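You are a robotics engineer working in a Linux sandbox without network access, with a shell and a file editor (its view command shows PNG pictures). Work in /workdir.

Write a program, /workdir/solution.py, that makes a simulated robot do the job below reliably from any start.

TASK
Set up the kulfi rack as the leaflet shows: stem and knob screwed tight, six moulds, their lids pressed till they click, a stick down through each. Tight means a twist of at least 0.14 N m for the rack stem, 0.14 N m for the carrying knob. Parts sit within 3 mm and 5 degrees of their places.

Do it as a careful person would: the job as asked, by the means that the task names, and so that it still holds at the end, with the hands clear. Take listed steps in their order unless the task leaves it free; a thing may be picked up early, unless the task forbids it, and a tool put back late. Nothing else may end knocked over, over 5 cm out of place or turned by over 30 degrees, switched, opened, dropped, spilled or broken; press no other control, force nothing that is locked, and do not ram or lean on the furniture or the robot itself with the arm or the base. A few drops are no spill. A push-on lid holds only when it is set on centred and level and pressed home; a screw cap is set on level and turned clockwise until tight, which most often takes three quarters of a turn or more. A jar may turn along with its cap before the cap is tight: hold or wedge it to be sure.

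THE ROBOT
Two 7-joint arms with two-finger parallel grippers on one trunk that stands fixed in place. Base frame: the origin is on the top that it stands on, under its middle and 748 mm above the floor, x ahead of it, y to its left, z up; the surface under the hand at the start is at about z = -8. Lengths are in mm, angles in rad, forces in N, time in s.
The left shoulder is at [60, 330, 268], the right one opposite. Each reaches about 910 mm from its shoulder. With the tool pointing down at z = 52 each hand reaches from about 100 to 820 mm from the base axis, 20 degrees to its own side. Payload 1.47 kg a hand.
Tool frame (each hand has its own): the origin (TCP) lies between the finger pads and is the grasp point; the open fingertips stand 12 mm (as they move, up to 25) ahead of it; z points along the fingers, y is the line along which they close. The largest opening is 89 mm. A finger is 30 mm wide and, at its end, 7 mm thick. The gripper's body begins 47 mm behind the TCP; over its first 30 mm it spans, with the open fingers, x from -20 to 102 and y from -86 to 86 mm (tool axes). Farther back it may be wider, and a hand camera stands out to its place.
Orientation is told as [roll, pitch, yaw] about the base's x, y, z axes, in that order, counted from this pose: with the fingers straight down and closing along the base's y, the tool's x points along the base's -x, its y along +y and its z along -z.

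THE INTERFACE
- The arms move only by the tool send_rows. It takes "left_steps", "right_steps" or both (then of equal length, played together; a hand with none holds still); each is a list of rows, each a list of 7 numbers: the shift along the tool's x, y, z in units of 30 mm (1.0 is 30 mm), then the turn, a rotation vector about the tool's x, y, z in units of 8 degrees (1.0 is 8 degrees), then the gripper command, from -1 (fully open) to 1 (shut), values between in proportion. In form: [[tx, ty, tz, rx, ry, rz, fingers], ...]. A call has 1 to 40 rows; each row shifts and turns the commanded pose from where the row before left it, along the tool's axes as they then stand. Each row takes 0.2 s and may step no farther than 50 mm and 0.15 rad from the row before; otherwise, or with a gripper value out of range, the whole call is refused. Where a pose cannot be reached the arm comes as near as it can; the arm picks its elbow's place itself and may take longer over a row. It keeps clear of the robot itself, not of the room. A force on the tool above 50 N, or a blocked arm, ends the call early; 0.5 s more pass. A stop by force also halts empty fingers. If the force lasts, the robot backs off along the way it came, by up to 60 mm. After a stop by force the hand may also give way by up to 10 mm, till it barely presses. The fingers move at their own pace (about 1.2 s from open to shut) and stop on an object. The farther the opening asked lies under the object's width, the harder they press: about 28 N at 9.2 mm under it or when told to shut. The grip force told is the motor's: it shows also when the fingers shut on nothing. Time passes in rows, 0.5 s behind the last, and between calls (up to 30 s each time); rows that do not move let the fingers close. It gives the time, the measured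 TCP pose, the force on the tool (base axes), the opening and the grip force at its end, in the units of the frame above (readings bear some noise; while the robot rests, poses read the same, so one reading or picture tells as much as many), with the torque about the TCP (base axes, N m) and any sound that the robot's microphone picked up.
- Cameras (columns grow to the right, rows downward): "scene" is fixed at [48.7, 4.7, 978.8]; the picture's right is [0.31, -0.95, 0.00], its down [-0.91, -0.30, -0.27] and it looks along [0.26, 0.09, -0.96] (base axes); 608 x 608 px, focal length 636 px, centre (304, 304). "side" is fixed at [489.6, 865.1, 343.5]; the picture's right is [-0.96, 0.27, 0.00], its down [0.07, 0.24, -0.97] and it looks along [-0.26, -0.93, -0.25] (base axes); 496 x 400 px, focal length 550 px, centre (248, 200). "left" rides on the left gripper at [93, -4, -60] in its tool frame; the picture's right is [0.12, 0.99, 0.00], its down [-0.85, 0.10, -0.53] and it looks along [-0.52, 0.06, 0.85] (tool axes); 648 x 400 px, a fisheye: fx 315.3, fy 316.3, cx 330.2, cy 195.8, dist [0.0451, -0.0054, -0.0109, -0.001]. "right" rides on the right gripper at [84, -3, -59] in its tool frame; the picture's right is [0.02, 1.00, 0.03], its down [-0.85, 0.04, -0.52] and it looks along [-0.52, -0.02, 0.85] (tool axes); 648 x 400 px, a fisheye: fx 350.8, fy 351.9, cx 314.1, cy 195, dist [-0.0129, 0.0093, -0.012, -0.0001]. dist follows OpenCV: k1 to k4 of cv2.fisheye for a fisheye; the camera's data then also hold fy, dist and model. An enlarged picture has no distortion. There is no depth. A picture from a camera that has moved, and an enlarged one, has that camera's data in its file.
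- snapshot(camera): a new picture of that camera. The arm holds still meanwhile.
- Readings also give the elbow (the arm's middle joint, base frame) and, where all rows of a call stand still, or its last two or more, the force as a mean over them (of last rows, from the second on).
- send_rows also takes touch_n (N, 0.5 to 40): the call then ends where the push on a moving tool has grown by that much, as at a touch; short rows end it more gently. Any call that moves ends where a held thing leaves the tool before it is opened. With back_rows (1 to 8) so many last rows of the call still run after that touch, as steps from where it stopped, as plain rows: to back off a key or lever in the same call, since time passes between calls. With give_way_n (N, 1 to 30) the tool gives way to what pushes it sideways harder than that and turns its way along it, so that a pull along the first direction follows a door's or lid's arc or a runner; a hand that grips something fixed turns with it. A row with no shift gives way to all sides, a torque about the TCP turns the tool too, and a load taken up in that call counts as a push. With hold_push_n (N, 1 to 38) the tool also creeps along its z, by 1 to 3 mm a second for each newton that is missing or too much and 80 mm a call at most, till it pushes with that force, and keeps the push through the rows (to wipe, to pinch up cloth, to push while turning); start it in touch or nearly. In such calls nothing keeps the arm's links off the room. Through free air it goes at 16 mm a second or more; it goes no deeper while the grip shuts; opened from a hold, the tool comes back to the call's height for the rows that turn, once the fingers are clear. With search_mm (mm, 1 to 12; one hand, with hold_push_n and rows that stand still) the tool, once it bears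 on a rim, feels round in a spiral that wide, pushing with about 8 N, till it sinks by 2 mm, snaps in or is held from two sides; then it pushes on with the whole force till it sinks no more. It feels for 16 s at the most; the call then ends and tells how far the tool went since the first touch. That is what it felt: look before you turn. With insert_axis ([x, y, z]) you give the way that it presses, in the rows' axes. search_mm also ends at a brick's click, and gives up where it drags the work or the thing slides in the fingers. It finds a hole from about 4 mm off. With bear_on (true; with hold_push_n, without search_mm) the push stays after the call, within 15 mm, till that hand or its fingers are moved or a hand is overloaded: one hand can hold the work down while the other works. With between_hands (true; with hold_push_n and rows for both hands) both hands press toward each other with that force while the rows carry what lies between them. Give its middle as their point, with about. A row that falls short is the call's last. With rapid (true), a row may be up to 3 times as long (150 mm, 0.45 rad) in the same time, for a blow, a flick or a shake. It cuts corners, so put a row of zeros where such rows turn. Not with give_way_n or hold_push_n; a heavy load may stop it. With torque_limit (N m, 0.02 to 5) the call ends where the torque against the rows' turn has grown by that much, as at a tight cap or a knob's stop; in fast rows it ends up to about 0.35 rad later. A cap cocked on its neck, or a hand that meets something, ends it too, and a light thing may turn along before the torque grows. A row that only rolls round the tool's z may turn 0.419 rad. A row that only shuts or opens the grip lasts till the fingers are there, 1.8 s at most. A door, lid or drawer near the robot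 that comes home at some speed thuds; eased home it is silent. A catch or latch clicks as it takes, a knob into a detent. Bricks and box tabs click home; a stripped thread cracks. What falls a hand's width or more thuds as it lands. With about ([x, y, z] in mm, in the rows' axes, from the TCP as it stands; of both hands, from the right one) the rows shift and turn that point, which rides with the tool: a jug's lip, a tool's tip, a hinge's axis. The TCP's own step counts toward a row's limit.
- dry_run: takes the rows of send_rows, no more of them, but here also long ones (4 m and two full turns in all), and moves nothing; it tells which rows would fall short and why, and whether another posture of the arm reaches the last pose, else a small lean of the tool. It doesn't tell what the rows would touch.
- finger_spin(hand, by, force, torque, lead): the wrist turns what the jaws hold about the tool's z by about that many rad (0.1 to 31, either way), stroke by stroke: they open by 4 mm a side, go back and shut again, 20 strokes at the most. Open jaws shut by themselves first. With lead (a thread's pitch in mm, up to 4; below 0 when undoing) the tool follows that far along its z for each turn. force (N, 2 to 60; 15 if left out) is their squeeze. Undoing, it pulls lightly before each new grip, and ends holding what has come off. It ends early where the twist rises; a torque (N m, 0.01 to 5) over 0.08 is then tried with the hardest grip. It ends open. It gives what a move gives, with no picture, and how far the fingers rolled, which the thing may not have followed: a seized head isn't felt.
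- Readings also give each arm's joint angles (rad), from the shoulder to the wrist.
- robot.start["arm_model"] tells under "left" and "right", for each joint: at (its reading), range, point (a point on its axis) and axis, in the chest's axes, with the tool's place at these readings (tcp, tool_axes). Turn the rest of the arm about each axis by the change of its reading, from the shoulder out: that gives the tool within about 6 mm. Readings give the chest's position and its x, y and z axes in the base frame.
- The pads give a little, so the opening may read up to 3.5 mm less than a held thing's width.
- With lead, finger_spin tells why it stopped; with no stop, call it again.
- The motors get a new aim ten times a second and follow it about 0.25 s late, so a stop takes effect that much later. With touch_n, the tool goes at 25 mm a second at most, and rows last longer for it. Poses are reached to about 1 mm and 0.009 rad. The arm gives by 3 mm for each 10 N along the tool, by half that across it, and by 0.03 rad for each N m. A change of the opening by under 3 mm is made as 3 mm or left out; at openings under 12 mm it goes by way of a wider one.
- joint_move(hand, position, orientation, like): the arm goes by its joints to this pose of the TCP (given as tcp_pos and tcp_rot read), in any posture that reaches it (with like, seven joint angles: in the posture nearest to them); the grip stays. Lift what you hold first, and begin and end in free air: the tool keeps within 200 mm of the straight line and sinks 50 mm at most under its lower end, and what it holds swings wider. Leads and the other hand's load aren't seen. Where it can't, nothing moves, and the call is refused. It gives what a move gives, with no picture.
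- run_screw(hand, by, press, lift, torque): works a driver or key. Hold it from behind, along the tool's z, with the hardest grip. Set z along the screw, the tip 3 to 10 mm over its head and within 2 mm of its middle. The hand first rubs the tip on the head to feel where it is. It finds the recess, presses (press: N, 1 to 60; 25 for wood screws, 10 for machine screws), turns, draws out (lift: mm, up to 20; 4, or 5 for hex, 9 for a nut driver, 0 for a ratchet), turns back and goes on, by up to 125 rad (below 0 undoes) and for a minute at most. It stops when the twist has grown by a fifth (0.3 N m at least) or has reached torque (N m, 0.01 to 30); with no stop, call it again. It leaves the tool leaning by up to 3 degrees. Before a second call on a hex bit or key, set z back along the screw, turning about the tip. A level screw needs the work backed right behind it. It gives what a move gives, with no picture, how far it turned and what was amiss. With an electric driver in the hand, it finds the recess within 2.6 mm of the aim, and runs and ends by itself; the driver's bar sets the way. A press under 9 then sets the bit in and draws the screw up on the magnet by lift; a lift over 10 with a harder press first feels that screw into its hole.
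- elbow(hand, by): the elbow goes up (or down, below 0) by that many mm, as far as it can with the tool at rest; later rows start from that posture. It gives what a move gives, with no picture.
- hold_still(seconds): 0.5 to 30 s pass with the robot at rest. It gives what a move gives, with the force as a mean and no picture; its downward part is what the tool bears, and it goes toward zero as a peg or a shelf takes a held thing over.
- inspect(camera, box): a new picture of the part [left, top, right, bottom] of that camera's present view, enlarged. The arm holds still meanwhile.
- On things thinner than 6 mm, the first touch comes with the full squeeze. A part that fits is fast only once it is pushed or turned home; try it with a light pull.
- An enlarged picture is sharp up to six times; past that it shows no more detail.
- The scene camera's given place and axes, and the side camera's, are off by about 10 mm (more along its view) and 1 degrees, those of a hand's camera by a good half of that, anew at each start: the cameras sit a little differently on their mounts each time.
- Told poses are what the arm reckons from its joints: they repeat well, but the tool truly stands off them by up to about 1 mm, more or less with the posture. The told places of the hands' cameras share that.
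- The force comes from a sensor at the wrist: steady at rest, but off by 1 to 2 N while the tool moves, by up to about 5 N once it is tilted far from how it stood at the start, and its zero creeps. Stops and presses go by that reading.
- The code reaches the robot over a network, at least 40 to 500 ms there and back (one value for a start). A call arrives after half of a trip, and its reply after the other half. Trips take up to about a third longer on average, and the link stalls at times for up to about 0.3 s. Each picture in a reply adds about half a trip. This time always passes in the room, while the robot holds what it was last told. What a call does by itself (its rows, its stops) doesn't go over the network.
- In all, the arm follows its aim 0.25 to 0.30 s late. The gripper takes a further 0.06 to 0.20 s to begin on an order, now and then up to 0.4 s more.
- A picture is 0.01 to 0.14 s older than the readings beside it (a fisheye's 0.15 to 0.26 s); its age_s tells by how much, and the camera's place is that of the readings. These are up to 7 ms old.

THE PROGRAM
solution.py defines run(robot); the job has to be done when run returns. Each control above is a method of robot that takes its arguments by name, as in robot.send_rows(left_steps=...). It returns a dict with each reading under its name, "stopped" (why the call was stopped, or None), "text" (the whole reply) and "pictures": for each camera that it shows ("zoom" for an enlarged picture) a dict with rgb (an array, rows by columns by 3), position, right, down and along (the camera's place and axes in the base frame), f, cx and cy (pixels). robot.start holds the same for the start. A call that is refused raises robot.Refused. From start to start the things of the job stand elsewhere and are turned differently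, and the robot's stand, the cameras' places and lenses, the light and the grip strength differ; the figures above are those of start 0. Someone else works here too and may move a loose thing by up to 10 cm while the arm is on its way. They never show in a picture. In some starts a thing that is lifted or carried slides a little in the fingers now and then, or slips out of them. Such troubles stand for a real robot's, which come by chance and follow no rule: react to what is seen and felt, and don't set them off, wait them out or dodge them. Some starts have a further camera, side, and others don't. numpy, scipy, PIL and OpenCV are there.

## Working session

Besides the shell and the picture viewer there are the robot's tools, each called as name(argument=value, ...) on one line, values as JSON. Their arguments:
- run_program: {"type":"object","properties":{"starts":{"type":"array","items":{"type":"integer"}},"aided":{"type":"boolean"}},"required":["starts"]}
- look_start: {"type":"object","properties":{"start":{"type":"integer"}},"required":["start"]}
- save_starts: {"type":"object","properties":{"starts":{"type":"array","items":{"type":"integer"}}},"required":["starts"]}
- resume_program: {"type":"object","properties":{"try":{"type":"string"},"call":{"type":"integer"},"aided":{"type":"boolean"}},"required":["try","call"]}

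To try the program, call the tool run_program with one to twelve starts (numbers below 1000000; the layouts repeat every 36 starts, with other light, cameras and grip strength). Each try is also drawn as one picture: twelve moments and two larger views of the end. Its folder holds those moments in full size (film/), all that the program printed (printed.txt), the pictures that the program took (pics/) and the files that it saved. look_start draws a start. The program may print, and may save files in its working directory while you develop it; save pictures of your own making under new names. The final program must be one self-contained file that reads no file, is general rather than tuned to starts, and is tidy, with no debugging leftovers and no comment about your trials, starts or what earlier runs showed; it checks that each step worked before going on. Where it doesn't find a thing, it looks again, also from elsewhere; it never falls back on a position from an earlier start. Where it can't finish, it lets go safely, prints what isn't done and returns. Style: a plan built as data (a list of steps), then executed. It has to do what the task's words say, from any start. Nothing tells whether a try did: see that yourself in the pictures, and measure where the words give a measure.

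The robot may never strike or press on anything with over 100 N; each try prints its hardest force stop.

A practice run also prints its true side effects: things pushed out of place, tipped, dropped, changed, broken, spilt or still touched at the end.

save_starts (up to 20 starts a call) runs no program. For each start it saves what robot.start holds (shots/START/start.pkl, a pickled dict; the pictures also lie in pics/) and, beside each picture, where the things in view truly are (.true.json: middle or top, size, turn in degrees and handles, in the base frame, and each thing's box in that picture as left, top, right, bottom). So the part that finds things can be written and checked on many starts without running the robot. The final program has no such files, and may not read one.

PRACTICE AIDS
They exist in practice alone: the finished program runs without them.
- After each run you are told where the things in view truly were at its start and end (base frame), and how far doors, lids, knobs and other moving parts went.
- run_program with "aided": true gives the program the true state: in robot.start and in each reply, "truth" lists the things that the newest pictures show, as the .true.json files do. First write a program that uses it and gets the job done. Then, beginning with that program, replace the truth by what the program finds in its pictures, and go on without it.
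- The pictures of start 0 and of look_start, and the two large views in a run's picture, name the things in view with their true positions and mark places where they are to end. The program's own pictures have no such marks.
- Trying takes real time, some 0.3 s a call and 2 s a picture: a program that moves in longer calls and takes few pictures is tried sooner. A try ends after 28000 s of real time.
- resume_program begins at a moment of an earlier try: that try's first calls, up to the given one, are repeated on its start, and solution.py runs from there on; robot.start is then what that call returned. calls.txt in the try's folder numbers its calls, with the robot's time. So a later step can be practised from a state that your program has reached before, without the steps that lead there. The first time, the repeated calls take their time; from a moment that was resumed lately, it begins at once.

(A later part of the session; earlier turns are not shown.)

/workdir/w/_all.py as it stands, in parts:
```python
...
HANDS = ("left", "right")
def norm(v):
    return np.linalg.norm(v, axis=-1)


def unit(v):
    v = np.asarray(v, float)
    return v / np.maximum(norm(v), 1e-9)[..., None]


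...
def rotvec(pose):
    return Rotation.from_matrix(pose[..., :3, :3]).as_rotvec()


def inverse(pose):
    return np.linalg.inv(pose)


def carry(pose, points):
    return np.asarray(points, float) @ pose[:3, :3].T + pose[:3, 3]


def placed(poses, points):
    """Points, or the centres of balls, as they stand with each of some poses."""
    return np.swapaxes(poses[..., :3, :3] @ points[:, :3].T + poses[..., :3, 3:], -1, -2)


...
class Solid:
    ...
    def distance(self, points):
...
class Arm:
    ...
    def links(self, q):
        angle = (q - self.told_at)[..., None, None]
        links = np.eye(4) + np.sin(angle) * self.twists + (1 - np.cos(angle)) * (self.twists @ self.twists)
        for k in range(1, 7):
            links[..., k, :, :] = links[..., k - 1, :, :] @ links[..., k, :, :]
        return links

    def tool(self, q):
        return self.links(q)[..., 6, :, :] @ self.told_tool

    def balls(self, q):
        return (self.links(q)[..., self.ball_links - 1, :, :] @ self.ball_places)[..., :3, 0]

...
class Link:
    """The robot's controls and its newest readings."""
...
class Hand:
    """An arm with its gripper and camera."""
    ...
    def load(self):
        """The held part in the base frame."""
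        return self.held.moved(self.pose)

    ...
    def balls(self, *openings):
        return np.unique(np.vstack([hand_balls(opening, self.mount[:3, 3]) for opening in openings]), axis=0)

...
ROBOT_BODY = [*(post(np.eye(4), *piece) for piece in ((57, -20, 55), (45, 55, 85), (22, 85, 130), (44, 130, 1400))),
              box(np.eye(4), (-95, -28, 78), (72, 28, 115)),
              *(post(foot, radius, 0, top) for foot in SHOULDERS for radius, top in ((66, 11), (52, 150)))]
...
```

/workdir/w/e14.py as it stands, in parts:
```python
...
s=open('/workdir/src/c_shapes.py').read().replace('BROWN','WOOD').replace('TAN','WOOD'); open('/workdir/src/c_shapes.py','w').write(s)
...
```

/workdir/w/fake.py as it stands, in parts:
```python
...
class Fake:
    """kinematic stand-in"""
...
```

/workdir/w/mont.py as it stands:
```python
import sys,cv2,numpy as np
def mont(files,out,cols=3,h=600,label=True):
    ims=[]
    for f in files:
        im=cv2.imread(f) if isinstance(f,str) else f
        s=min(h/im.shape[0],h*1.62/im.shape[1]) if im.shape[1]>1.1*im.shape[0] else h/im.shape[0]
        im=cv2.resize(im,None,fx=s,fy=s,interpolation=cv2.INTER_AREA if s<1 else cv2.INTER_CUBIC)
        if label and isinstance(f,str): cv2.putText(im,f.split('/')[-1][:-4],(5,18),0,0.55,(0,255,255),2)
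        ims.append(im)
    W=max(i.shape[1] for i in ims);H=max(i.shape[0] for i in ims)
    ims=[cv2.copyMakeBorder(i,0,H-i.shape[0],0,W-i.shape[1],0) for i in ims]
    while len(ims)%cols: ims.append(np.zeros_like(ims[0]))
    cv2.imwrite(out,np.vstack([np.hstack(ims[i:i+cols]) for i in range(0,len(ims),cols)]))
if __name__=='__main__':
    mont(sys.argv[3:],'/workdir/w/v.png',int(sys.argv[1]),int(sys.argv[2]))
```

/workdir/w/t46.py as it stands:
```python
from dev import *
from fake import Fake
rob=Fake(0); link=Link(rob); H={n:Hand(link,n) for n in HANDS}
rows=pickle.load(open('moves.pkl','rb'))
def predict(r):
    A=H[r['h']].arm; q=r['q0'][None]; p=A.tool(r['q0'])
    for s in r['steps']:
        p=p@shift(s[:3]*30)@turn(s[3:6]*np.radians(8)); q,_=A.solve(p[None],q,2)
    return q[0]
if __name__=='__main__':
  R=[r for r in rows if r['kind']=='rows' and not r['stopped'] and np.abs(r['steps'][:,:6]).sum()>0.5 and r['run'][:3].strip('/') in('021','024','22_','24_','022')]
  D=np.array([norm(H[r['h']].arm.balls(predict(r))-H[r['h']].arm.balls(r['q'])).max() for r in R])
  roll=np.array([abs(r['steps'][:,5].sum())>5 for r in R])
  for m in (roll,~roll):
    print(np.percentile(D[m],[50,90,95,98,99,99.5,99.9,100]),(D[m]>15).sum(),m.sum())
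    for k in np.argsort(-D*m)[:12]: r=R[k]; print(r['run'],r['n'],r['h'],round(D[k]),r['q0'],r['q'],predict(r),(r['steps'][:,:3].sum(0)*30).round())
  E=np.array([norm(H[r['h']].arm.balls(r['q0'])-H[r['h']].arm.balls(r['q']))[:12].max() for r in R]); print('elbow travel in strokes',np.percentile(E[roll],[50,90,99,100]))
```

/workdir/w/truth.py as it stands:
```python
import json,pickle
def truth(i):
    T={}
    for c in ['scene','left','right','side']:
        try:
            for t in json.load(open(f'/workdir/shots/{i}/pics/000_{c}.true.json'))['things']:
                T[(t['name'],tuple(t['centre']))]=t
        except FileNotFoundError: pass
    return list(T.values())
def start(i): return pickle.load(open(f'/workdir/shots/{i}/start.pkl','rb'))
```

```bash
cd /workdir/w && cat > t49.py <<'E'
from dev import *
from fake import Fake
rob=Fake(0); link=Link(rob); H={n:Hand(link,n) for n in HANDS}
rows=[r for r in pickle.load(open('moves_all.pkl','rb')) if r['kind']=='jm' and r['run']>='020']
print(np.array(rob.start['arm_model']['right']['range']).T)
def G(h,q,w):
    A=H[h].arm; b=H[h].balls(np.clip(w,0,89)); C=np.concatenate([A.balls(q),placed(A.tool(q),b)],1); R=np.r_[A.ball_radii,b[:,3]]
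    g=np.array([s.distance(C)-R for s in ROBOT_BODY]); g[...,:4]=999; g=g.min(0); return g[-1,:20].min(),g[-1,20:].min(),g[:,:20].min(),g[:,20:].min()
dev=np.array([norm(H[r['h']].arm.balls(r['q'])-H[r['h']].arm.balls(r['like'])).max() for r in rows])
lo,hi=np.array(rob.start['arm_model']['right']['range']).T
lee=np.array([np.minimum(r['like']-lo,hi-r['like']).min() for r in rows])
for a,b in((0,.15),(.15,.25),(.25,.35),(.35,.5),(.5,.8),(.8,9)):
    m=(lee>=a)&(lee<b); print(a,b,m.sum(),np.percentile(dev[m],[50,90,99,100]))
for k in np.argsort(-dev)[:32]: r=rows[k]; print(r['run'][:3],r['run'][9:],r['n'],r['h'][0],round(dev[k]),r['like'],r['q']-r['like'],'lee %.2f'%lee[k],np.round(G(r['h'],np.linspace(r['q0'],r['like'],20),r['w'])).astype(int))
E
OMP_NUM_THREADS=1 timeout 560 python t49.py
```

```text
[[-3.05 -2.02 -3.05 -0.05 -3.05 -1.66 -3.05]
 [ 3.05  2.06  3.05  3.16  3.05  3.11  3.05]]
0 0.15 10 [14.29 19.36 20.75 20.9 ]
0.15 0.25 43 [  7.35  26.81 285.73 467.48]
0.25 0.35 107 [ 4.45 10.93 21.27 24.98]
0.35 0.5 603 [  3.69  12.16  27.8  204.71]
0.5 0.8 1989 [  3.75  13.38  24.61 368.32]
0.8 9 3693 [  3.2   10.8   22.94 367.9 ]
022 71 184 r 467 [ 1.08 -1.2   0.44  2.31 -0.7   2.08  2.86] [-0.98  2.2   2.22 -0.24  1.07  0.86 -3.67] lee 0.20 [ 92 163  54  52]
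022 64 849 l 368 [ 0.97 -1.29 -0.15  2.03 -1.55  0.38 -0.25] [-1.69  0.49 -0.17 -0.25  0.25 -1.48  0.91] lee 0.73 [ 86 214  41  57]
024 79 646 r 368 [ 1.2  -1.12  0.49  1.6   0.18  2.05 -1.56] [-0.65  1.57  2.49 -0.11 -0.88  0.44  1.4 ] lee 0.90 [ 97 199  61  97]
024 79 1577 l 346 [ 1.04 -1.18  1.47  2.07 -0.61  1.6   2.01] [ 1.15  1.5  -0.56 -0.14 -0.67  1.03  0.65] lee 0.85 [ 93 135  89  40]
021 45 1541 r 319 [ 1.14 -1.03  0.    1.7   0.48  1.71 -2.12] [-1.59  0.15 -0.21 -0.14  0.96  0.99 -0.65] lee 0.93 [102  90 102  34]
024 76 112 l 293 [ 1.92 -1.29 -0.17  1.43 -0.18  2.46  1.51] [-1.24  0.53 -0.46  0.    0.34 -0.01 -1.32] lee 0.65 [ 86 347  64  62]
022 61 930 r 287 [ 1.53 -1.04  0.27  2.17 -0.79  1.88  1.99] [ 1.31  0.15 -0.33 -0.13 -0.31  0.82  0.59] lee 0.99 [102 116  67  27]
022 67 174 r 269 [ 0.68 -1.48  0.16  1.64 -0.85  1.3  -0.07] [ 0.98  0.54  0.68 -0.03 -1.1   0.96  0.13] lee 0.54 [ 73 378  55  72]
020 43 317 r 262 [ 0.76 -1.17 -0.13  1.87 -0.43  2.14  0.53] [-1.08  0.12  0.02  0.05  0.43 -0.2  -0.8 ] lee 0.86 [ 94 329  49  24]
021 45 102 r 260 [ 0.99 -1.3   0.34  1.68  0.55  2.02  0.36] [ 1.02  0.46  0.19  0.05 -0.68 -0.2   0.78] lee 0.72 [ 85 188  85  72]
020 43 161 r 253 [ 1.15 -0.98 -0.13  1.82  0.66  1.43 -0.82] [-1.23  0.12  0.06 -0.08  0.78  0.78 -0.37] lee 1.04 [105  60  36  -1]
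024 126 178 l 235 [ 1.36 -1.34 -0.07  2.21 -0.19  1.9  -2.48] [-0.69  0.52  0.01 -0.25 -2.85 -3.55  2.55] lee 0.58 [ 83 171  83  57]
022 64 850 l 229 [ 1.52 -1.23 -0.15  1.6  -0.96  0.82 -0.21] [-0.94  0.24 -0.2   0.03  1.57 -0.15 -0.91] lee 0.80 [ 90 380  90 193]
020 63 556 l 224 [ 1.47 -1.24  0.26  2.26  0.28  1.49 -1.96] [-0.24  0.48  0.09 -0.43 -3.1  -2.92  3.06] lee 0.78 [89 66 42 16]
022 61 907 l 212 [ 1.67 -1.3   0.08  2.34 -0.14  1.43  1.49] [ 0.5   0.55 -0.04 -0.41  2.81 -2.88 -2.7 ] lee 0.72 [85 67 85 33]
022 61 1211 l 207 [ 1.61 -1.11 -0.43  1.78 -0.58  1.21  1.06] [-0.87  0.31  0.07  0.02  0.93 -0.09 -0.63] lee 0.91 [ 97 331  97 110]
024 79 1360 l 205 [ 0.27 -1.08 -0.19  1.23 -0.34  2.61  1.76] [-0.9   0.28 -0.34  0.06  0.26 -0.17 -0.93] lee 0.50 [ 99 366  99 366]
022 67 173 r 204 [ 0.42 -0.94  0.39  1.99 -0.08  0.89  0.37] [ 0.98  0.19 -0.33 -0.07 -0.85  0.35  0.55] lee 1.09 [55 72 52 72]
024 99 65 r 201 [ 2.59 -1.34 -0.3   2.07 -0.24  1.75  0.72] [-0.3   0.26 -0.39 -0.05 -0.43 -0.1   0.75] lee 0.46 [83 68 83 42]
020 43 551 r 187 [ 1.   -1.13  0.32  2.03  0.34  1.73 -1.54] [ 0.75  0.18 -0.13  0.02 -0.43 -0.08  0.52] lee 0.89 [96 38 56 11]
024 79 1795 l 182 [ 0.72 -1.4   0.28  1.51 -0.41  0.93  2.21] [ 0.64  0.37  0.5  -0.08 -0.94  0.51  0.36] lee 0.62 [ 79 306  79 212]
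024 79 648 r 163 [ 0.95 -1.06  0.16  1.33  0.25  2.29 -2.  ] [ 0.73  0.18  0.24  0.01 -0.38 -0.04  0.61] lee 0.82 [101 218 101  91]
022 67 28 l 149 [ 1.74  0.03 -2.46  1.75  0.24  1.72 -2.22] [-3.34 -0.08  3.33  0.    0.01 -0.   -0.01] lee 0.59 [136 346 132 154]
022 64 851 l 147 [ 1.86 -1.28  0.48  2.26 -1.15  1.19  0.74] [ 0.5   0.24 -0.01 -0.03 -0.3   0.46  0.1 ] lee 0.74 [ 87 115  87  73]
020 63 877 l 139 [ 1.38 -1.48 -1.22  1.99  0.12  1.59 -1.84] [-0.13  0.48 -0.18 -0.03  0.34  0.14 -0.37] lee 0.54 [ 73 331  73  13]
022 61 1232 r 139 [ 0.75 -1.08  0.27  1.98 -0.19  1.8   2.66] [ 0.56  0.12 -0.08 -0.03 -0.26  0.15  0.38] lee 0.39 [ 99 123  36  27]
022 65 743 l 133 [ 1.41 -1.15 -0.42  1.6   0.23  1.89  0.63] [-0.51  0.25 -0.14 -0.04  0.35  0.19 -0.38] lee 0.87 [ 95 275  62  26]
022 67 349 r 132 [ 1.61 -0.99 -0.32  2.02  0.19  1.65 -0.09] [-0.57  0.12  0.15 -0.03  0.29  0.15 -0.35] lee 1.03 [104  93 104  93]
022 65 793 l 128 [ 1.38 -0.88  0.29  1.51 -0.16  2.27  2.25] [ 0.64  0.14 -0.04 -0.04 -0.18  0.12  0.47] lee 0.80 [111 165  94  86]
021 45 1306 r 119 [ 1.15 -0.92 -0.16  1.91  0.07  1.86 -1.54] [-0.54  0.03  0.13 -0.01  0.23  0.07 -0.34] lee 1.11 [109 115 109  56]
022 64 272 l 111 [ 1.21 -1.03 -0.16  1.8   0.28  1.88 -1.43] [-0.48  0.07  0.01 -0.03  0.23  0.15 -0.31] lee 1.00 [102 135  57  57]
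024 79 1582 l 89 [ 0.79 -1.03  0.94  1.46  0.59  1.56  0.58] [ 0.23  0.29  0.17  0.02 -0.39 -0.12  0.24] lee 0.99 [102 251 102  71]
```

```bash
cd /workdir/w && cat >> t49.py <<'E'
print()
def elbow(h,q): A=H[h].arm; e=carry(A.links(q)[2],A.points[3])-A.shoulder; return e*(1,-A.side,1)
print(elbow('left',np.array(rob.start['left_joint angles']))+H['left'].arm.shoulder,rob.start['left_elbow'])
for k in np.argsort(-dev)[:70:2]: r=rows[k]; print(round(dev[k]),elbow(r['h'],r['like']).round(),elbow(r['h'],r['q']).round(),end=' | ')
E=np.array([elbow(r['h'],r['like']) for r in rows]); F=np.array([elbow(r['h'],r['q']) for r in rows])
print(); print(F.max(0),F.min(0))
for a,b in((-300,0),(0,100),(100,150),(150,180),(180,200),(200,210),(210,220),(220,240),(240,400)):
    m=(E[:,1]>=a)&(E[:,1]<b); print(a,b,m.sum(),np.percentile(dev[m],[10,50,90,99,100]))
E
OMP_NUM_THREADS=1 timeout 560 python t49.py | tail -13
```

```text
[149.69 514.11 483.93] [150.1, 513.9, 483.9]
467 [-141.  215.  151.] [219. -45. 196.] | 368 [-112.  218.  169.] [ 65. -49. 286.] | 319 [-94. 204. 195.] [-179.  -74.  226.] | 287 [-23. 226. 192.] [187.  55. 225.] | 262 [-176.  176.  164.] [-217.  -66.  192.] | 253 [-82. 198. 206.] [-188.  -12.  231.] | 229 [ -7. 258. 148.] [-173.  134.  202.] | 212 [ 21. 268. 128.] [ 89. 137. 249.] | 205 [-223.   72.  183.] [-159.  -85.  237.] | 201 [242. 129. 116.] [184. 157. 174.] | 182 [-221.  173.   99.] [-86. 219. 182.] | 149 [ 38.  25. 294.] [ 39.  22. 294.] | 139 [ -8. 294.  44.] [-28. 246. 166.] | 133 [-19. 249. 163.] [-104.  177.  216.] | 128 [-52. 186. 226.] [ 57. 149. 251.] | 111 [-71. 213. 196.] [-151.  147.  210.] | 76 [-205.  136.  167.] [-159.  139.  210.] | 54 [-28. 176. 238.] [-37. 134. 263.] | 53 [-42. 181. 232.] [  2. 164. 248.] | 49 [-34. 167. 244.] [ -4. 139.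 263.] | 47 [-254.   59.  143.] [-234.   47.  178.] | 37 [-150.  141.  216.] [-124.  133.  236.] | 36 [ 33. -40. 293.] [ 33. -41. 293.] | 33 [109. 195. 197.] [ 81. 208. 197.] | 30 [ 17. -54. 292.] [ 19. -54. 292.] | 29 [210. 107. 182.] [190. 109. 201.] | 28 [ 14. -46. 294.] [ 16. -46. 294.] | 28 [-20. 184. 233.] [-46. 184. 230.] | 28 [-117.  182.  205.] [-95. 179. 218.] | 27 [-249.  -36.  160.] [-236.  -54.  174.] | 27 [193. 111. 198.] [176. 130. 202.] | 26 [ 25. -55. 292.] [ 23. -56. 292.] | 26 [193. 111. 198.] [177. 130. 202.] | 26 [ -2. 196. 224.] [-26. 196. 223.] | 25 [-79. 192. 213.] [-97. 177. 219.] | 
[252.13 264.6  297.72] [-276.97 -262.12   76.06]
-300 0 3580 [ 1.19  3.16 10.27 19.83 35.75]
0 100 1918 [  1.1    2.84   9.19  18.41 204.71]
100 150 479 [  1.47   6.3   14.45  38.9  201.03]
150 180 253 [  2.7   13.37  18.27 115.8  268.71]
180 200 76 [  1.79  10.01  27.8  203.51 253.22]
200 210 34 [  2.2    6.46  22.28 336.76 345.66]
210 220 34 [  3.34   9.76 125.43 434.62 467.48]
220 240 44 [  3.46   6.48  18.75 333.51 368.32]
240 400 27 [  2.35  12.1  225.98 277.47 292.57]
```

```bash
cd /workdir/w && sed -i '/^print()$/,$d' t49.py && cat >> t49.py <<'E'
Q=np.array([r['like'] for r in rows])
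for a,b in((-3,-1.3),(-1.3,-1.1),(-1.1,-1),(-1,-.9),(-.9,-.8),(-.8,-.7),(-.7,-.5),(-.5,-.2),(-.2,.2),(.2,3)):
    m=(Q[:,1]>=a)&(Q[:,1]<b); print(a,b,m.sum(),np.percentile(dev[m],[10,50,90,99,100]))
Z=np.array([H[r['h']].arm.tool(r['like'])[2,3] for r in rows])
for a,b in((0,200),(200,300),(300,400),(400,500),(500,2000)):
    m=(Z>=a)&(Z<b)&(Q[:,1]<-0.8); print('z',a,b,m.sum(),np.percentile(dev[m],[10,50,90,99,100]))
for k in np.flatnonzero((Z<200)&(Q[:,1]<-0.8))[::3]: r=rows[k]; print(r['run'],r['h'],round(dev[k]),r['like'],H[r['h']].arm.tool(r['like'])[:3,3].round())
E
OMP_NUM_THREADS=1 timeout 560 python t49.py | tail -n +41
```

```text
-3 -1.3 28 [  2.68   5.34 218.5  266.37 268.71]
-1.3 -1.1 78 [  2.38   8.64 212.23 391.13 467.48]
-1.1 -1 117 [  1.66   6.12  26.93 274.13 318.7 ]
-1 -0.9 147 [  1.65   6.38  20.18 170.92 253.22]
-0.9 -0.8 240 [  1.17   4.52  18.    44.53 128.4 ]
-0.8 -0.7 259 [ 1.3   5.21 12.53 24.61 54.49]
-0.7 -0.5 738 [ 1.25  5.1  15.64 20.63 24.48]
-0.5 -0.2 1271 [ 1.12  2.7   8.62 16.47 20.36]
-0.2 0.2 2142 [  1.3    3.96  11.78  21.55 149.25]
0.2 3 1425 [ 1.05  2.56  7.01 12.09 16.57]
z 0 200 19 [ 1.81  5.94 13.26 17.45 18.24]
z 200 300 319 [ 1.22  4.37 12.02 21.99 34.75]
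z 300 400 83 [ 1.44 10.2  25.74 34.17 44.72]
z 400 500 64 [  2.15  12.88  51.65 390.73 467.48]
z 500 2000 125 [  1.7   10.56 203.02 356.09 368.32]
020_start48 right 7 [ 1.27 -0.85 -0.6   2.81 -0.42  1.15 -1.73] [ 250. -171.  164.]
022_start64 left 13 [ 0.56 -0.9  -0.61  2.74 -0.4   1.5   0.32] [249. 364. 183.]
022_start67 right 3 [-0.04 -1.09 -0.57  2.84 -0.16  1.59 -2.06] [ 191. -378.  192.]
022_start71 left 1 [-0.06 -0.81 -0.59  2.81 -0.6   1.12 -1.33] [255. 512. 160.]
024_start126 left 3 [ 1.18 -0.95 -0.47  2.86 -0.1   1.59 -2.38] [128. 229. 174.]
024_start79 left 18 [ 1.53 -0.82 -0.64  2.67 -0.37  1.46  0.42] [211. 178. 189.]
024_start84 right 7 [ 1.27 -0.82 -0.62  2.81 -0.4   1.11 -1.85] [ 254. -167.  159.]
```

```bash
cd /workdir/w && sed -i '/^Q=np/,$d' t49.py && cat >> t49.py <<'E'
def feat(h,q):
    A=H[h].arm; L=A.links(q); e=carry(L[2],A.points[3])-A.shoulder; w=carry(L[4],A.points[5])-A.shoulder; t=A.tool(q)[:3,3]-A.shoulder
    o=e-unit(w)*(e@unit(w)); ot=e-unit(t)*(e@unit(t)); return e[2]-w[2],e[2]-t[2],o[2],ot[2]
X=np.array([feat(r['h'],r['like']) for r in rows]); Y=np.array([feat(r['h'],r['q']) for r in rows])
for k in np.argsort(-dev)[:50:2]: print(round(dev[k]),X[k].round(),Y[k].round())
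for c in range(4):
    e=np.percentile(X[:,c],[0,.3,.6,1,2,4,10,100]); print(c,[(round(b),np.percentile(dev[(X[:,c]>=a)&(X[:,c]<=b)],[10,50,100]).round().tolist()) for a,b in zip(e,e[1:])])
E
OMP_NUM_THREADS=1 timeout 560 python t49.py | tail -n +41
```

```text
467 [-194.  -77.   21.  100.] [-201.  -32.   34.  -50.]
368 [-304. -133.  -39.   52.] [-239.  -15.   53.  105.]
319 [-317. -208.  -28.   91.] [-309. -176.  -10.  -10.]
287 [-207.  -87.   33.  143.] [-210.  -54.   46.   33.]
262 [-308.  -98.  -37.   62.] [-277.  -69.   -6.  136.]
253 [-285. -238.   -4.  120.] [-279. -213.   10.   43.]
229 [-343. -508.  -68.  -11.] [-303. -454.  -20.   51.]
212 [-240.  -99.   -9.  189.] [-203.   21.   59.  178.]
205 [-346. -138.  -55.  -35.] [-308.  -84.   -8.   42.]
201 [-293. -136.  -51.  103.] [-197.   10.   20.  150.]
182 [-336. -537.  -94.  -59.] [-265. -454.  -17.  -17.]
149 [-23. 230. 157. 280.] [-23. 230. 157. 280.]
139 [-113. -107.  -22.   32.] [-20.  15.  88. 141.]
133 [-315. -225.  -47.   38.] [-279. -172.   -3.   59.]
128 [-311. -100.  -12.   56.] [-298.  -76.    7.   60.]
111 [-296. -131.  -16.  111.] [-290. -116.   -6.   97.]
76 [-265. -108.  -28.  -37.] [-245.  -65.    4.    1.]
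54 [-187.   -5.   51.  171.] [-168.   21.   73.  196.]
53 [-191.   10.   54.  144.] [-182.   26.   67.  146.]
49 [-125.  -11.   88.  214.] [-111.   10.  106.  233.]
47 [-54.  -3.  56. 107.] [-30.  32.  86. 141.]
37 [-219.  -86.   22.   78.] [-206.  -66.   39.   92.]
36 [ 60. 311. 196. 295.] [ 60. 311. 195. 295.]
33 [-309. -118.  -22.   87.] [-308. -118.  -22.   93.]
30 [-116.  107.  110.  237.] [-117.  107.  110.  236.]
0 [(-339, [2.0, 6.0, 293.0]), (-325, [1.0, 8.0, 260.0]), (-307, [2.0, 8.0, 319.0]), (-263, [2.0, 7.0, 368.0]), (-227, [2.0, 7.0, 224.0]), (-131, [2.0, 8.0, 467.0]), (277, [1.0, 3.0, 346.0])]
1 [(-264, [2.0, 5.0, 368.0]), (-215, [2.0, 7.0, 253.0]), (-181, [2.0, 4.0, 319.0]), (-102, [2.0, 10.0, 368.0]), (-26, [2.0, 8.0, 467.0]), (88, [2.0, 8.0, 54.0]), (443, [1.0, 3.0, 149.0])]
2 [(-39, [2.0, 71.0, 368.0]), (-22, [2.0, 19.0, 368.0]), (-12, [2.0, 5.0, 139.0]), (13, [2.0, 10.0, 253.0]), (43, [2.0, 7.0, 467.0]), (87, [2.0, 7.0, 346.0]), (282, [1.0, 3.0, 149.0])]
3 [(16, [2.0, 14.0, 293.0]), (37, [2.0, 5.0, 260.0]), (57, [2.0, 3.0, 368.0]), (92, [2.0, 11.0, 319.0]), (138, [2.0, 7.0, 467.0]), (189, [1.0, 5.0, 287.0]), (298, [1.0, 3.0, 212.0])]
```

```bash
cd /workdir/w && cat > t50.py <<'E'
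from t46 import *
rows=[r for r in pickle.load(open('moves_all.pkl','rb')) if r['kind']=='rows' and r['run']>='020' and not r['stopped'] and norm(r['steps'][:,:3].sum(0))>1.1]
print(len(rows))
out=[]
for r in rows:
    A=H[r['h']].arm; p=predict(r); L=norm(r['steps'][:,:3].sum(0))*30
    sing=min(np.hypot(q[1],np.cos(q[2])) for q in np.linspace(r['q0'],p,6))
    out.append((norm(A.balls(p)-A.balls(r['q'])).max(),np.abs(p-r['q0']).max()/L*35,sing,L))
O=np.array(out)
for k in np.argsort(-O[:,0])[:24]: r=rows[k]; print(r['run'],r['n'],r['h'][0],O[k],r['q0'],r['q']-predict(r))
for a,b in((0,.2),(.2,.3),(.3,.4),(.4,.5),(.5,.6),(.6,.8),(.8,1),(1,9)):
    m=(O[:,2]>=a)&(O[:,2]<b); print(a,b,m.sum(),np.percentile(O[m,0],[50,90,99,100]))
for a,b in((0,.1),(.1,.15),(.15,.2),(.2,.25),(.25,9)):
    m=(O[:,1]>=a)&(O[:,1]<b); print('step',a,b,m.sum(),np.percentile(O[m,0],[50,90,99,100]))
M={}
for g in sorted(glob.glob('/workdir/runs/02[0-4]*/log.pkl')):
    S=[s for s in pickle.load(open(g,'rb'))[1] if s['tag']=='find the parts']
    if S: M[int(g.split('start')[1].split('/')[0])%36]=(round(S[0]['mat'][0,3]),round(S[0]['mat'][1,3]),round(np.degrees(rotvec(S[0]['mat'])[2])),round(610+carry(inverse(S[0]['mat']),(60,-330,0))[1]))
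print(sorted(M.items()))
E
OMP_NUM_THREADS=1 timeout 560 python t50.py
```

```text
4753
024_start76 121 l [244.45   0.12   1.08  57.21] [ 1.45 -0.74  0.6   2.22  0.02  1.7   1.84] [ 1.61  0.1  -1.01 -0.05 -0.42  0.2   0.71]
023_start65 89 r [206.18   0.24   0.29 104.69] [ 1.83 -0.24 -1.79  0.95 -0.57  1.88 -2.15] [ 0.38  0.79 -1.08  0.04  0.84 -0.23 -0.58]
022_start67 1093 r [189.64   0.26   0.27 105.87] [ 1.83 -0.23 -1.79  0.95 -0.56  1.89 -2.15] [ 0.52  0.74 -1.15  0.04  0.78 -0.18 -0.54]
022_start67 662 r [188.42   0.26   0.26 105.67] [ 1.8  -0.22 -1.78  0.97 -0.55  1.87 -2.16] [ 0.53  0.73 -1.15  0.04  0.77 -0.17 -0.54]
021_start41 449 r [186.99   0.26   0.28 106.2 ] [ 1.84 -0.24 -1.8   0.95 -0.57  1.89 -2.15] [ 0.54  0.73 -1.16  0.03  0.76 -0.18 -0.53]
024_start99 76 r [ 73.42   0.11   1.04 175.  ] [ 0.05 -0.72  0.67  2.42  0.33  1.79  2.95] [-0.35 -0.15  0.14 -0.02  0.05  0.06 -0.25]
021_start55 490 r [ 58.12   0.18   0.04 100.42] [ 0.98  0.43 -1.03  2.38  0.31  0.77 -0.88] [ 0.06  0.2  -0.09  0.01  0.21 -0.02 -0.17]
022_start61 62 r [48.21  0.12  1.39 69.8 ] [ 0.46 -0.97  0.06  2.41 -0.09  2.06  2.89] [-0.18 -0.02  0.11  0.    0.05 -0.01 -0.13]
022_start71 559 r [43.1   0.21  0.08 99.36] [ 1.18  0.4  -0.98  2.39  0.38  0.62 -1.32] [ 0.1   0.14 -0.12  0.    0.19 -0.01 -0.14]
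024_start76 526 l [42.74  0.49  0.3  39.47] [ 0.53 -0.29 -1.49  2.79  0.9   1.19 -2.63] [-0.16 -0.12  0.13  0.01 -0.1  -0.09  0.08]
024_start84 567 r [32.41  0.35  0.34 40.1 ] [ 0.04 -0.37 -1.42  2.61 -0.19  1.62 -2.75] [-0.05 -0.1   0.04 -0.01 -0.06  0.02  0.09]
024_start84 573 r [ 31.27   0.24   0.39 100.91] [ 0.6  -0.61 -2.1   2.6  -0.43  1.35 -2.64] [ 0.04 -0.1  -0.05 -0.   -0.05  0.02  0.08]
023_start71 120 l [ 28.59   0.31   0.33 103.63] [ 1.61 -0.67 -2.17  2.69  0.83  0.74 -2.74] [ 0.1  -0.09 -0.1   0.01 -0.06 -0.08  0.05]
024_start76 354 r [ 28.18   0.19   0.21 105.  ] [ 1.65  0.31 -2.11  1.6   0.08  1.4  -2.45] [ 0.22 -0.07 -0.13 -0.07 -0.08  0.06  0.02]
020_start63 54 r [ 26.85   0.14   0.85 280.  ] [-0.01 -0.71  0.68  2.39  0.27  1.82  2.81] [-0.2  -0.07  0.08 -0.    0.01  0.01 -0.13]
024_start76 386 r [25.64  0.19  0.18 70.46] [ 1.49  0.05 -1.75  1.24 -0.2   1.64 -2.31] [ 0.13 -0.08 -0.05  0.01 -0.1  -0.02  0.07]
024_start76 532 l [ 24.58   0.26   0.28 104.83] [ 1.18 -0.72 -2.22  2.7   0.69  0.79 -2.73] [ 0.03 -0.08 -0.03  0.01 -0.05 -0.06  0.04]
022_start65 955 r [ 21.73   0.22   0.32 105.  ] [ 1.58  0.34 -2.17  1.61  0.11  1.4  -2.48] [ 0.01 -0.04  0.03 -0.07 -0.04  0.05 -0.  ]
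021_start58 314 l [21.33  0.4   0.16 38.97] [ 1.33 -0.27 -1.29  2.44 -0.74  0.84 -1.33] [-0.07 -0.07  0.08 -0.01 -0.09  0.05  0.06]
023_start64 85 r [20.95  0.26  0.12 69.97] [ 1.62 -0.12 -1.57  1.25 -0.42  1.69 -2.16] [ 0.14 -0.07 -0.07 -0.01 -0.08  0.04  0.05]
024_start98 282 l [20.23  0.2   0.33 98.76] [ 1.33  0.16 -1.26  2.48 -0.2   0.59 -1.48] [-0.09  0.06  0.07  0.01  0.06 -0.04 -0.05]
022_start67 1086 r [ 20.18   0.22   0.4  144.13] [ 2.23 -0.62 -2.1   2.53  0.56  1.39 -2.55] [ 0.05 -0.07 -0.04  0.01 -0.03 -0.05  0.04]
024_start95 520 l [18.9   0.1   1.   68.76] [ 0.83  0.16  0.1   2.16 -0.02  0.83  0.65] [-0.01  0.01  0.01  0.04  0.   -0.06 -0.  ]
024_start102 424 r [ 18.84   0.22   0.41 104.77] [ 1.64 -0.15 -1.96  0.94 -0.41  1.84 -2.23] [ 0.13 -0.05 -0.07  0.   -0.07 -0.01  0.05]
0 0.2 16 [12.72 34.37 55.87 58.12]
0.2 0.3 48 [  3.5   32.54 198.41 206.18]
0.3 0.4 55 [ 3.96 16.67 31.8  32.41]
0.4 0.5 63 [ 2.11  5.19 19.35 20.18]
0.5 0.6 66 [ 2.27  6.7  10.98 11.64]
0.6 0.8 474 [ 1.74  3.43 10.48 18.33]
0.8 1 1110 [ 1.44  3.37 17.54 26.85]
1 9 2921 [  1.54   3.04  15.24 244.45]
step 0 0.1 2569 [ 1.51  3.08 15.22 18.9 ]
step 0.1 0.15 1972 [  1.6    3.39  17.02 244.45]
step 0.15 0.2 144 [ 2.03  6.7  27.08 58.12]
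step 0.2 0.25 41 [  9.27  20.18 140.95 206.18]
step 0.25 9 27 [ 10.63 100.44 189.32 189.64]
[(4, (357, 22, 7, 296)), (5, (366, 8, 7, 314)), (6, (383, 58, -12, 163)), (7, (349, -74, 14, 431)), (8, (367, 52, -4, 206)), (9, (385, -63, 14, 426)), (10, (356, -155, -2, 423)), (11, (350, -4, -7, 249)), (12, (340, -168, 9, 494)), (13, (398, -40, 9, 379)), (14, (350, 24, -5, 232)), (15, (405, 42, -10, 184)), (16, (363, 42, 10, 298)), (17, (383, -112, 14, 479)), (18, (395, 94, -3, 171)), (19, (400, -81, 14, 449)), (20, (387, -102, 14, 469)), (21, (324, -92, 13, 435)), (22, (378, 77, 2, 212)), (23, (348, -30, -8, 272)), (24, (390, 77, -10, 154)), (25, (368, -34, 1, 320)), (26, (384, 60, -9, 173)), (27, (299, 69, -14, 166)), (28, (376, 65, -1, 211)), (29, (378, 12, 7, 307)), (30, (380, -58, -13, 274)), (31, (312, -72, 14, 418)), (32, (371, 2, -8, 237)), (33, (357, 82, -5, 173)), (34, (389, 8, 9, 326)), (35, (370, -47, 1, 331))]
```

```bash
cd /workdir/w && cat ../src/g_find.py
```

```text
# ---------------------------------------------------------------- finding things in pictures

SCAN_SPAN = 130


def find_mat(view):
    """The green mat's pose and half sizes."""
    flat = view.from_above(np.array([350.0, 0, 0]), 700)
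    greenness = np.log(flat.smooth + 2) @ (-0.7, 1, -0.3)
    mask = (greenness > 0.6 * np.median(np.append(greenness[greenness > 0.12], 0.3))).astype(np.uint8)
    pixels = np.argwhere(cv2.morphologyEx(mask, cv2.MORPH_OPEN, np.ones((11, 11)))[::2, ::2])[:, ::-1] * 2
    if len(pixels) < 10000:
        raise Trouble("the mat wasn't found")
    middle, size, angle = cv2.minAreaRect(flat.at_height(pixels, 0)[:, :2].astype(np.float32))
    angle = (angle + 90 * (size[0] > size[1]) + 90) % 180 - 90
    return shift((*middle, 0)) @ turn(EZ * np.radians(angle)), np.sort(size) / 2


def slide_all(view, edges, outline, poses, reach, pace=1):
    """The slide scores of a model in each of some poses, for shifts in paces of some pixels."""
    traces = (trace(view, inverse(view.pose) @ pose, *outline(carry(inverse(pose), view.eye))) for pose in poses)
    edges = edges[::pace, ::pace].copy()
    return np.array([slide_scores(edges, pixels / pace, normals, reach // pace) for pixels, normals in traces])


def candidates(view, outline, rests, centre, span, tile, least):
    """Where a model may rest within span of a centre: (score, pose) pairs, the best first.

    rests are the model's sized poses over the base frame's origin, all of about one height.
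    """
    height = np.median(carry(rests[0], outline(carry(inverse(rests[0]), EZ * 500))[0])[:, 2])
    flat = view.from_above(np.array([*centre[:2], height]), span + 100)
    edges = edge_field(flat.smooth, 1.0)
    count = int(np.ceil(2 * span / tile))
    reach = int(span / count) + 1
    found = []
    for offset in itertools.product(np.linspace(-span, span, 2 * count + 1)[1::2], repeat=2):
        if not view.shows(view.project([*(centre[:2] + offset), height]), -reach):
            continue
        poses = shift((*(centre[:2] + offset), 0)) @ np.array(rests)
        scores = slide_all(flat, edges, outline, poses, reach)
        top = scores.max(0)
        for row, column in np.argwhere((top > least) & (top == cv2.dilate(top, np.ones((21, 21))))):
            found.append((top[row, column],
                          shift((column - reach, reach - row, 0)) @ poses[scores[:, row, column].argmax()]))
    return sorted(found, key=lambda pair: -pair[0])


def unsized(pose):
    """A sized pose split into a plain one and its scale."""
    scale = float(norm(pose[:3, 0]))
    return sized(pose, 1 / scale), scale


def hidden(points, eye, solids):
    """Which points have a solid between them and the eye."""
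    probes = points + np.linspace(0.01, 0.8, 32)[:, None, None] * (eye - points)
    middles = probes.mean(1)
    spans = norm(probes - middles[:, None]).max(1)
    covered = np.zeros(len(points), bool)
    for solid in solids:
        covered |= (solid.distance(probes[solid.distance(middles) < spans]) < 0).any(0)
    return covered


def in_sight(view, thing, solids=()):
    """The outline of a part or of the rack, without the stretches that the fingers or some solids hide."""
    pose = sized(thing.pose, thing.scale)

    def seen(eye):
        points, tangents = thing.outline(eye)
        free = ~hidden(carry(pose, points), view.eye, [*view.fingers, *solids])
        return points[free], tangents[free]

    return seen


def edge_points(thing, eye):
    pose = sized(thing.pose, thing.scale)
    return carry(pose, thing.outline(carry(inverse(pose), eye))[0])


def is_plain(view, part, solids, least=0.6):
    """Whether a picture would show enough of a part, and has the part's colour there."""
    points = edge_points(part, view.eye)
    pixels = view.project(points)
    free = view.shows(pixels) & ~hidden(points, view.eye, [*view.fingers, *solids])
    if free.mean() < least:
        return False
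    inner = 0.65 * pixels[free] + 0.35 * pixels[free].mean(0)
    red, green, blue = np.log(view.sample(inner[None])[0] + 2).T
    hue, (low, high) = np.median([(red + blue) / 2 - green, red - blue], axis=1), part.shape.colour
    return bool(np.all((hue > low) & (hue < high)))


def match(view, thing, pivot, spread, slide, solids, start=0.0):
    """The motion about a frame that lays a part or the rack on a picture's edges, and its support."""
    pose = sized(thing.pose, thing.scale)
    sight = view, in_sight(view, thing, solids), lambda x: inverse(view.pose) @ about(pivot, x) @ pose
    x, shares = fit_edges([sight], spread, slide, start=start)
    return about(pivot, x), shares[0]


def sightings(view, world, kind, centre):
    """Standing parts of a kind that a picture seems to show round a place, the likeliest first."""
    shape, solids, found = SHAPES[kind], world.fixtures() + world.things(), []
    ground = sized(frame(world.mat[:3, :3], EZ * (world.mat[2, 3] - 2)), world.scale)
    tile = 2 * SCAN_SPAN if isinstance(shape, Block) else 45
    for _, pose in candidates(view, shape.outline, ground @ shape.stands(), centre, SCAN_SPAN, tile, 0.2):
        part = Part(kind, *unsized(pose))
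        ray = part.top - view.eye
        part = part.moved(shift(ray / ray[2] * (world.ground(part.middle) - ground[2, 3])))
        if len(found) < 20 and world.has_room(part) and is_plain(view, part, solids):
            motion, share = match(view, part, shift(part.middle), (6, 6, 3, 0.02, 0.02, 0.2), 0, solids)
            found.append((share, part.moved(motion)))
    return [part for score, part in sorted(found, key=lambda pair: -pair[0]) if score > 0.28]


def refine(views, part, pivot, spread, solids, grains=(1.0, 0.6, 0.4, 0.4), count=700):
    """A random search, in ever finer steps, for the nudge about a pivot that lays a part best on some pictures.

    Shadows and highlights shift from picture to picture, but a part's outline stays. Gives a score and the nudge.
    """
    pose, dice, best = sized(part.pose, part.scale), np.random.default_rng(0), np.zeros((1, 6))
    outlines = [in_sight(view, part, solids)(carry(inverse(pose), view.eye)) for view in views]
    total = sum(len(edge_points(part, view.eye)) + len(points) for view, (points, _) in zip(views, outlines)) / 2
    for k, grain in enumerate(grains):
        x = np.vstack([best, np.resize(best, (count, 6)) + 0.45 ** k * dice.normal(size=(count, 6))])
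        motions, scores = about(pivot, x * spread), -0.002 * norm(x) ** 2
        for view, (points, tangents) in zip(views, outlines):
            if len(points):
                pixels, normals = trace(view, inverse(view.pose) @ motions @ pose, points, tangents)
                edges = view.edges(grain * view.focal[0] / norm(view.eye - part.middle))
                scores += np.sum(view.sample(pixels, edges) * doubled(normals), (1, 2)) / total
        best = x[np.argsort(-scores)[:12]]
    return scores.max(), best[0] * spread


def pooled(views, world, kind, rests, place, reach=36):
    """Of some ways to lie within reach of a place, the one that the nearest pictures show best, after its score."""
    shape, solids = SHAPES[kind], world.filled(fallen=True)
    poses = sized(shift(place), world.scale) @ rests
    middle = placed(poses, EZ[None] * shape.height / 2).mean((0, 1))
    views = (view for view in sorted(views, key=lambda view: norm(view.eye - middle))
             if view.shows(view.project(middle), 40) and not hidden(middle[None], view.eye, view.fingers)[0])
    views = list(itertools.islice(views, 5))
    if len(views) < 3:
        return 0.0, None
    scores = sum(slide_all(flat, flat.edges(1.0), shape.outline, poses, reach, 2)
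                 for flat in (view.from_above(middle, reach + 100) for view in views[:4]))
    k, row, column = np.unravel_index(scores.argmax(), scores.shape)
    part = Part(kind, *unsized(shift((2 * column - reach, reach - 2 * row, 0)) @ poses[k]))
    pivot, lean = frame(part.pose[:3, :3], part.middle), 4 / max(shape.height, 2 * shape.radius)
    score, x = refine(views, part, pivot, (2, 2, 2 + shape.height / 20, lean, lean, 0), solids, count=400)
    part = part.moved(about(pivot, x))
    return score * (sum(is_plain(view, part, solids, 0.5) for view in views) > 1), part


def fallen(views, world, kind, places, leaning):
    """Scored guesses at parts of a kind that lie round some places, or else lean or lie on things there."""
    lattice = carry(world.mat, [(x, y, 0) for x in range(-420, 400, 66) for y in range(-594, 600, 66)])
    lattice[:, 2] = world.ground(lattice)
    shape, found = SHAPES[kind], []
    for tile in lattice[norm(lattice[:, None] - places).min(1) < 1.4 * SCAN_SPAN]:
        if not leaning or min(solid.distance(tile + 10 * EZ) for solid in world.filled()) < 30 + shape.height / 4:
            found.append(pooled(views, world, kind, shape.falls(leaning), tile))
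        for top in world.tops(tile) if leaning else ():
            found.append(pooled(views, world, kind, shape.falls(False), np.append(tile[:2], top)))
    return sorted(found, key=lambda pair: -pair[0])


def measure(view, part, solids):
    """The support for a resting part in an enlarged picture, and the part as it shows there."""
    if isinstance(part.shape, Block):
        pivot, spread = part.top, (3, 3, 2, 0.002, 0.002, 0.02)
    elif part.tilt > 0.5:
        pivot, spread = part.middle, (2, 2, 1, 0.02, 0.02, 0.05)
    elif part.kind == "stick":
        pivot, spread = part.on_axis(10), (1, 1, 0.3, 0.04, 0.04, 0.01)
    else:
        lean = 0.15 if part.shape.height < 50 else 0.03
        pivot, spread = part.top, (3, 3, 4, lean, lean, 0.01)
    return measure_about(view, part, shift(pivot), spread, solids)


def measure_about(view, part, pivot, spread, solids):
    motion, share = match(view, part, pivot, spread, 2 * spread[0], solids)
    if share < 0.75:
        _, x = refine([view], part, pivot, spread, solids, count=1500)
        motion, share = max((motion, share + 0.02), match(view, part, pivot, spread, 0, solids, x), key=lambda fit: fit[1])
    return share, part.moved(motion)


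def measure_held(view, part, tool):
    """The same for a part between the fingers, where it can only slide and turn in the plane of the pads."""
    pivot = frame(tool[:3, :3], part.on_axis(part.hold.height))
    return measure_about(view, part, pivot, (2, 0.7, 3, 0.01, 0.06 if part.kind == "stick" else 0.2, 0.01), ())


def measure_rack(view, rack, solids):
    """The same for the rack, which may have slid a little and turned since it was last seen."""
    per_mm = view.focal[0] / norm(view.eye - rack.top)
    edges = edge_field(view.smooth, max(1.0, 0.5 * per_mm))

    def score(guess):
        local = inverse(view.pose) @ sized(guess.pose, guess.scale)
        pixels, normals = trace(view, local, *guess.outline(inverse(local)[:3, 3]))
        seen = view.shows(pixels)
        return slide_scores(edges, pixels[seen], normals[seen], int(8 * per_mm)).max() if seen.any() else 0.0

    rack = max((rack.moved(about(rack.pose, (0, 0, 0, 0, 0, yaw))) for yaw in np.arange(-20, 21) * 0.025), key=score)
    motion, share = match(view, rack, shift(rack.top), (5, 5, 1, 0.01, 0.01, 0.03), 8, solids)
    return share, rack.moved(motion)


def find_rack(view, centre, span, known=None):
    """The rack as one picture shows it, or None; it is looked for as it was last known, or else empty."""
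    if known is None:
        known = Rack(np.eye(4), 1.0)
        rests = [sized(turn(EZ * np.radians(angle)), scale)
                 for angle in range(0, 60, 3) for scale in np.linspace(0.92, 1.08, 5)]
    else:
        level = shift(EZ * known.pose[2, 3]) @ turn(EZ * rotvec(known.pose)[2])
        rests = [sized(level @ turn(EZ * np.radians(angle)), known.scale) for angle in range(-30, 30, 3)]
    found = candidates(view, known.outline, rests, centre, span, 2 * span, 0.2)
    return Rack(*unsized(found[0][1]), known.fitted) if found else None


def fit_mount(rack, views):
    """Fit the rack together with the error in a camera's mount; gives the least support, the rack and that error.

    Each view may also be off a little by itself, as the arm's readings are.
    """
    correction = np.eye(4)
    spread = [10, 10, 10, 0.05, 0.05, 0.05, 0.03] + [4, 4, 7, 0.01, 0.01, 0.01] + [0.4] * 3 * len(views)

    def local(x, k):
        camera = views[k].told @ correction @ nudge(x[7:]) @ shift(x[13 + 3 * k:][:3])
        return inverse(camera) @ sized(rack.pose @ nudge(x), rack.scale * (1 + x[6]))

    for slide, zooms in ((22, np.linspace(0.86, 1.14, 21)), (5, np.linspace(0.96, 1.04, 7)), (2, (1,))):
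        x, shares = fit_edges([(view, in_sight(view, rack), partial(local, k=k)) for k, view in enumerate(views)],
                              spread, slide, zooms)
        rack, correction = Rack(rack.pose @ nudge(x), rack.scale * (1 + x[6])), correction @ nudge(x[7:])
    print(np.round(shares, 2), rack.pose[:3, 3], rotvec(rack.pose) * 57.3, round(rack.scale, 4), correction[:3, 3], rotvec(correction) * 57.3)  # DEV
    return min(shares), rack, correction


def fit_mat(world, views):
    """The mat's pose and half sizes as its edges show in pictures from the hands."""
    slab, solids = Block(tuple(world.mat_half), MAT_THICKNESS, "", ()), world.fixtures() + world.things()
    under = world.mat @ shift(-EZ * MAT_THICKNESS)

    def outline(eye, view):
        points, tangents = (column[::3] for column in slab.outline(eye))
        free = ~hidden(carry(under, points), view.eye, view.fingers + solids)
        return points[free], tangents[free]

    def local(x, view):
        return inverse(view.pose) @ under @ nudge((*x[:2], 0, 0, 0, x[2])) @ np.diag([*(1 + x[3:]), 1, 1])

    x, _ = fit_edges([(view, partial(outline, view=view), partial(local, view=view)) for view in views],
                     (20, 20, 0.03, 0.05, 0.05), reaches=(25, 16, 10, 6, 3, 2))
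    return world.mat @ nudge((*x[:2], 0, 0, 0, x[2])), world.mat_half * (1 + x[3:])


def fit_leaflet(world, views):
    """How far the leaflet reaches to both sides, by the pink lids that are drawn all along its lower row."""
    across = np.arange(-320, 321, 2.0)
    points = carry(world.leaflet, across[:, None] * EY + np.arange(50, 110, 4.0)[:, None, None] * EZ)
    votes = np.zeros(points.shape[:2])
    for view in views:
        pixels = view.project(points)
        red, green, _ = np.moveaxis(view.sample(pixels) + 2, 2, 0)
        votes += view.shows(pixels) * np.where(red > 1.55 * green, 1, -0.6)
    pink = across[(votes > 0).sum(0) > 1]
    return (pink.min() - 25, pink.max() + 35) if len(pink) and 330 < np.ptp(pink) < 450 else world.leaflet_span
```

```bash
cd /workdir/w && grep -v '^\s*$' ../runs/024_start126/printed.txt | grep -E 'mould|^==' | grep -v '^survey' | cut -c1-170 | head -50; cat t41.py | head -40
```

```text
== [find the mat] call 1 sim 0 real 1 cpu 1
== [clear the left hand from the view] call 2 sim 4 real 3 cpu 1
== [clear the right hand from the view] call 3 sim 8 real 5 cpu 2
== [measure the rack with the left hand] call 20 sim 41 real 51 cpu 14
== [measure the rack with the right hand] call 38 sim 78 real 91 cpu 19
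   examine mould [463.  169.4  37.5] tilt 0.3 moved [0.6 0.1 0.6] share 0.96 True
   examine mould [314.2 345.8  37.9] tilt 0.0 moved [0.  0.4 0.3] share 0.97 True
   examine mould [377.9 390.5  37.7] tilt 0.5 moved [-0.4  0.1  0.6] share 0.98 True
   examine mould [224.2 459.7  29.6] tilt 0.5 moved [0.9 0.  0.3] share 0.92 True
   examine mould [206.7 345.4  29.3] tilt 0.5 moved [ 0.1 -0.3  0.2] share 0.96 True
   fallen mould False [109.9 229.   10.6] [ 1.  -0.1 -0. ] score 0.18 True
   examine mould [109.5 228.4  10.6] tilt 90.4 moved [-0.3 -0.4 -0.1] share 0.12 False
   fallen mould False [188.9 232.    9. ] [-1.   0.1  0. ] score 0.12 True
   examine mould [187.8 234.5   9. ] tilt 89.0 moved [-1.   4.1 -0. ] share 0.23 False
   fallen mould False [ 180.5 -279.2    8.6] [-1.  0. -0.] score 0.12 True
   examine mould [ 184.4 -279.4    8.5] tilt 90.5 moved [4.  0.1 0.2] share 0.05 False
   fallen mould False [ 102.  -270.4    9.8] [ 1.  -0.   0.1] score 0.11 True
   examine mould [ 103.4 -274.9   10.3] tilt 86.7 moved [ 1.4 -5.7  0.7] share 0.09 False
   fallen mould False [515.5 -58.6  17.7] [-0.5  0.9 -0. ] score 0.10 True
   examine mould [516.5 -59.1  17.8] tilt 90.3 moved [ 1.3 -0.4  0.3] share 0.16 False
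   fallen mould False [102.1 278.1   8.8] [ 1. -0. -0.] score 0.09 True
   examine mould [103.8 279.9   8.9] tilt 89.8 moved [1.7 2.6 0.5] share 0.12 False
   fallen mould False [187.4 197.7  11.1] [-1.  0.  0.] score 0.09 True
   examine mould [187.2 197.5  10.9] tilt 88.8 moved [-0.2 -1.3 -0. ] share 0.36 False
   fallen mould False [182.4 268.4   8.6] [1.  0.  0.1] score 0.08 True
   fallen mould False [187.7 214.9  10.2] [-1.   0.1  0. ] score 0.16 True
   examine mould [185.7 213.8   9.9] tilt 88.6 moved [-2.  -1.9 -0.1] share 0.25 False
   fallen mould False [108.9 222.5  10.2] [ 1.  -0.1  0. ] score 0.14 True
   examine mould [109.3 224.4  10.2] tilt 89.8 moved [0.4 2.  0.1] share 0.15 False
   fallen mould False [ 122.4 -359.2    6.8] [-0.1 -1.   0.1] score 0.10 True
   examine mould [ 127.6 -359.2    6. ] tilt 86.6 moved [ 5.5 -0.  -0.8] share 0.05 False
   fallen mould False [-62.8  63.8  10.5] [-0.1 -1.   0.1] score 0.09 True
   examine mould [-59.9  63.4  10.9] tilt 85.5 moved [ 1.5 -0.3  0.2] share 0.04 False
   fallen mould False [187.4 197.7  11.1] [-1.  0.  0.] score 0.09 True
   examine mould [186.6 198.   11.1] tilt 88.8 moved [-0.9 -0.5  0. ] share 0.27 False
   fallen mould False [ 122.2 -359.6    6.2] [-0.1 -1.   0.1] score 0.09 True
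   examine mould [ 127.2 -359.7    5.5] tilt 87.0 moved [ 5.5 -0.1 -0.8] share 0.05 False
   fallen mould False [-61.3 106.3   9.9] [-0.1 -1.   0.1] score 0.09 True
   examine mould [-60.8 106.2   9.8] tilt 85.9 moved [ 0.2 -0.1 -0. ] share 0.04 False
   fallen mould False [109.7 213.4   9.9] [1. 0. 0.] score 0.08 True
   examine mould [110.6 214.1   9.9] tilt 87.8 moved [0.9 0.3 0.1] share 0.05 False
   fallen mould False [187.7 214.   12.2] [-1.  0.  0.] score 0.15 True
   examine mould [186.7 212.6  11.9] tilt 88.1 moved [-1.  -2.2 -0. ] share 0.24 False
   fallen mould False [503.9 -42.   15.5] [ 0.9  0.5 -0. ] score 0.14 True
   examine mould [502.7 -43.1  15.4] tilt 89.9 moved [-0.5 -2.4  0.1] share 0.12 False
   fallen mould False [109.  224.1  10. ] [ 1. -0.  0.] score 0.12 True
   examine mould [110.1 224.7  10.1] tilt 89.3 moved [ 1.1  0.2 -0. ] share 0.17 False
   fallen mould False [530.3 -48.    8. ] [-0.9 -0.5  0. ] score 0.11 True
   examine mould [533.9 -50.8   8. ] tilt 89.7 moved [ 2.2 -0.4  0.1] share 0.24 False
   fallen mould False [167.8 195.2  10. ] [0.1 1.  0. ] score 0.09 True
from t39 import *
rows=[]
for i in map(int,sys.argv[1:]):
    w,looks,T,kind=load(i); c=np.array(T[0]['centre'])
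    vs=sorted([v for v,_ in looks],key=lambda v:norm(v.eye-c))[:5]
    rows.append(np.hstack([cv2.resize(canvas(v.from_above(c,110)),(280,280),interpolation=cv2.INTER_CUBIC) for v in vs]))
cv2.imwrite('o.png',np.vstack(rows))
```

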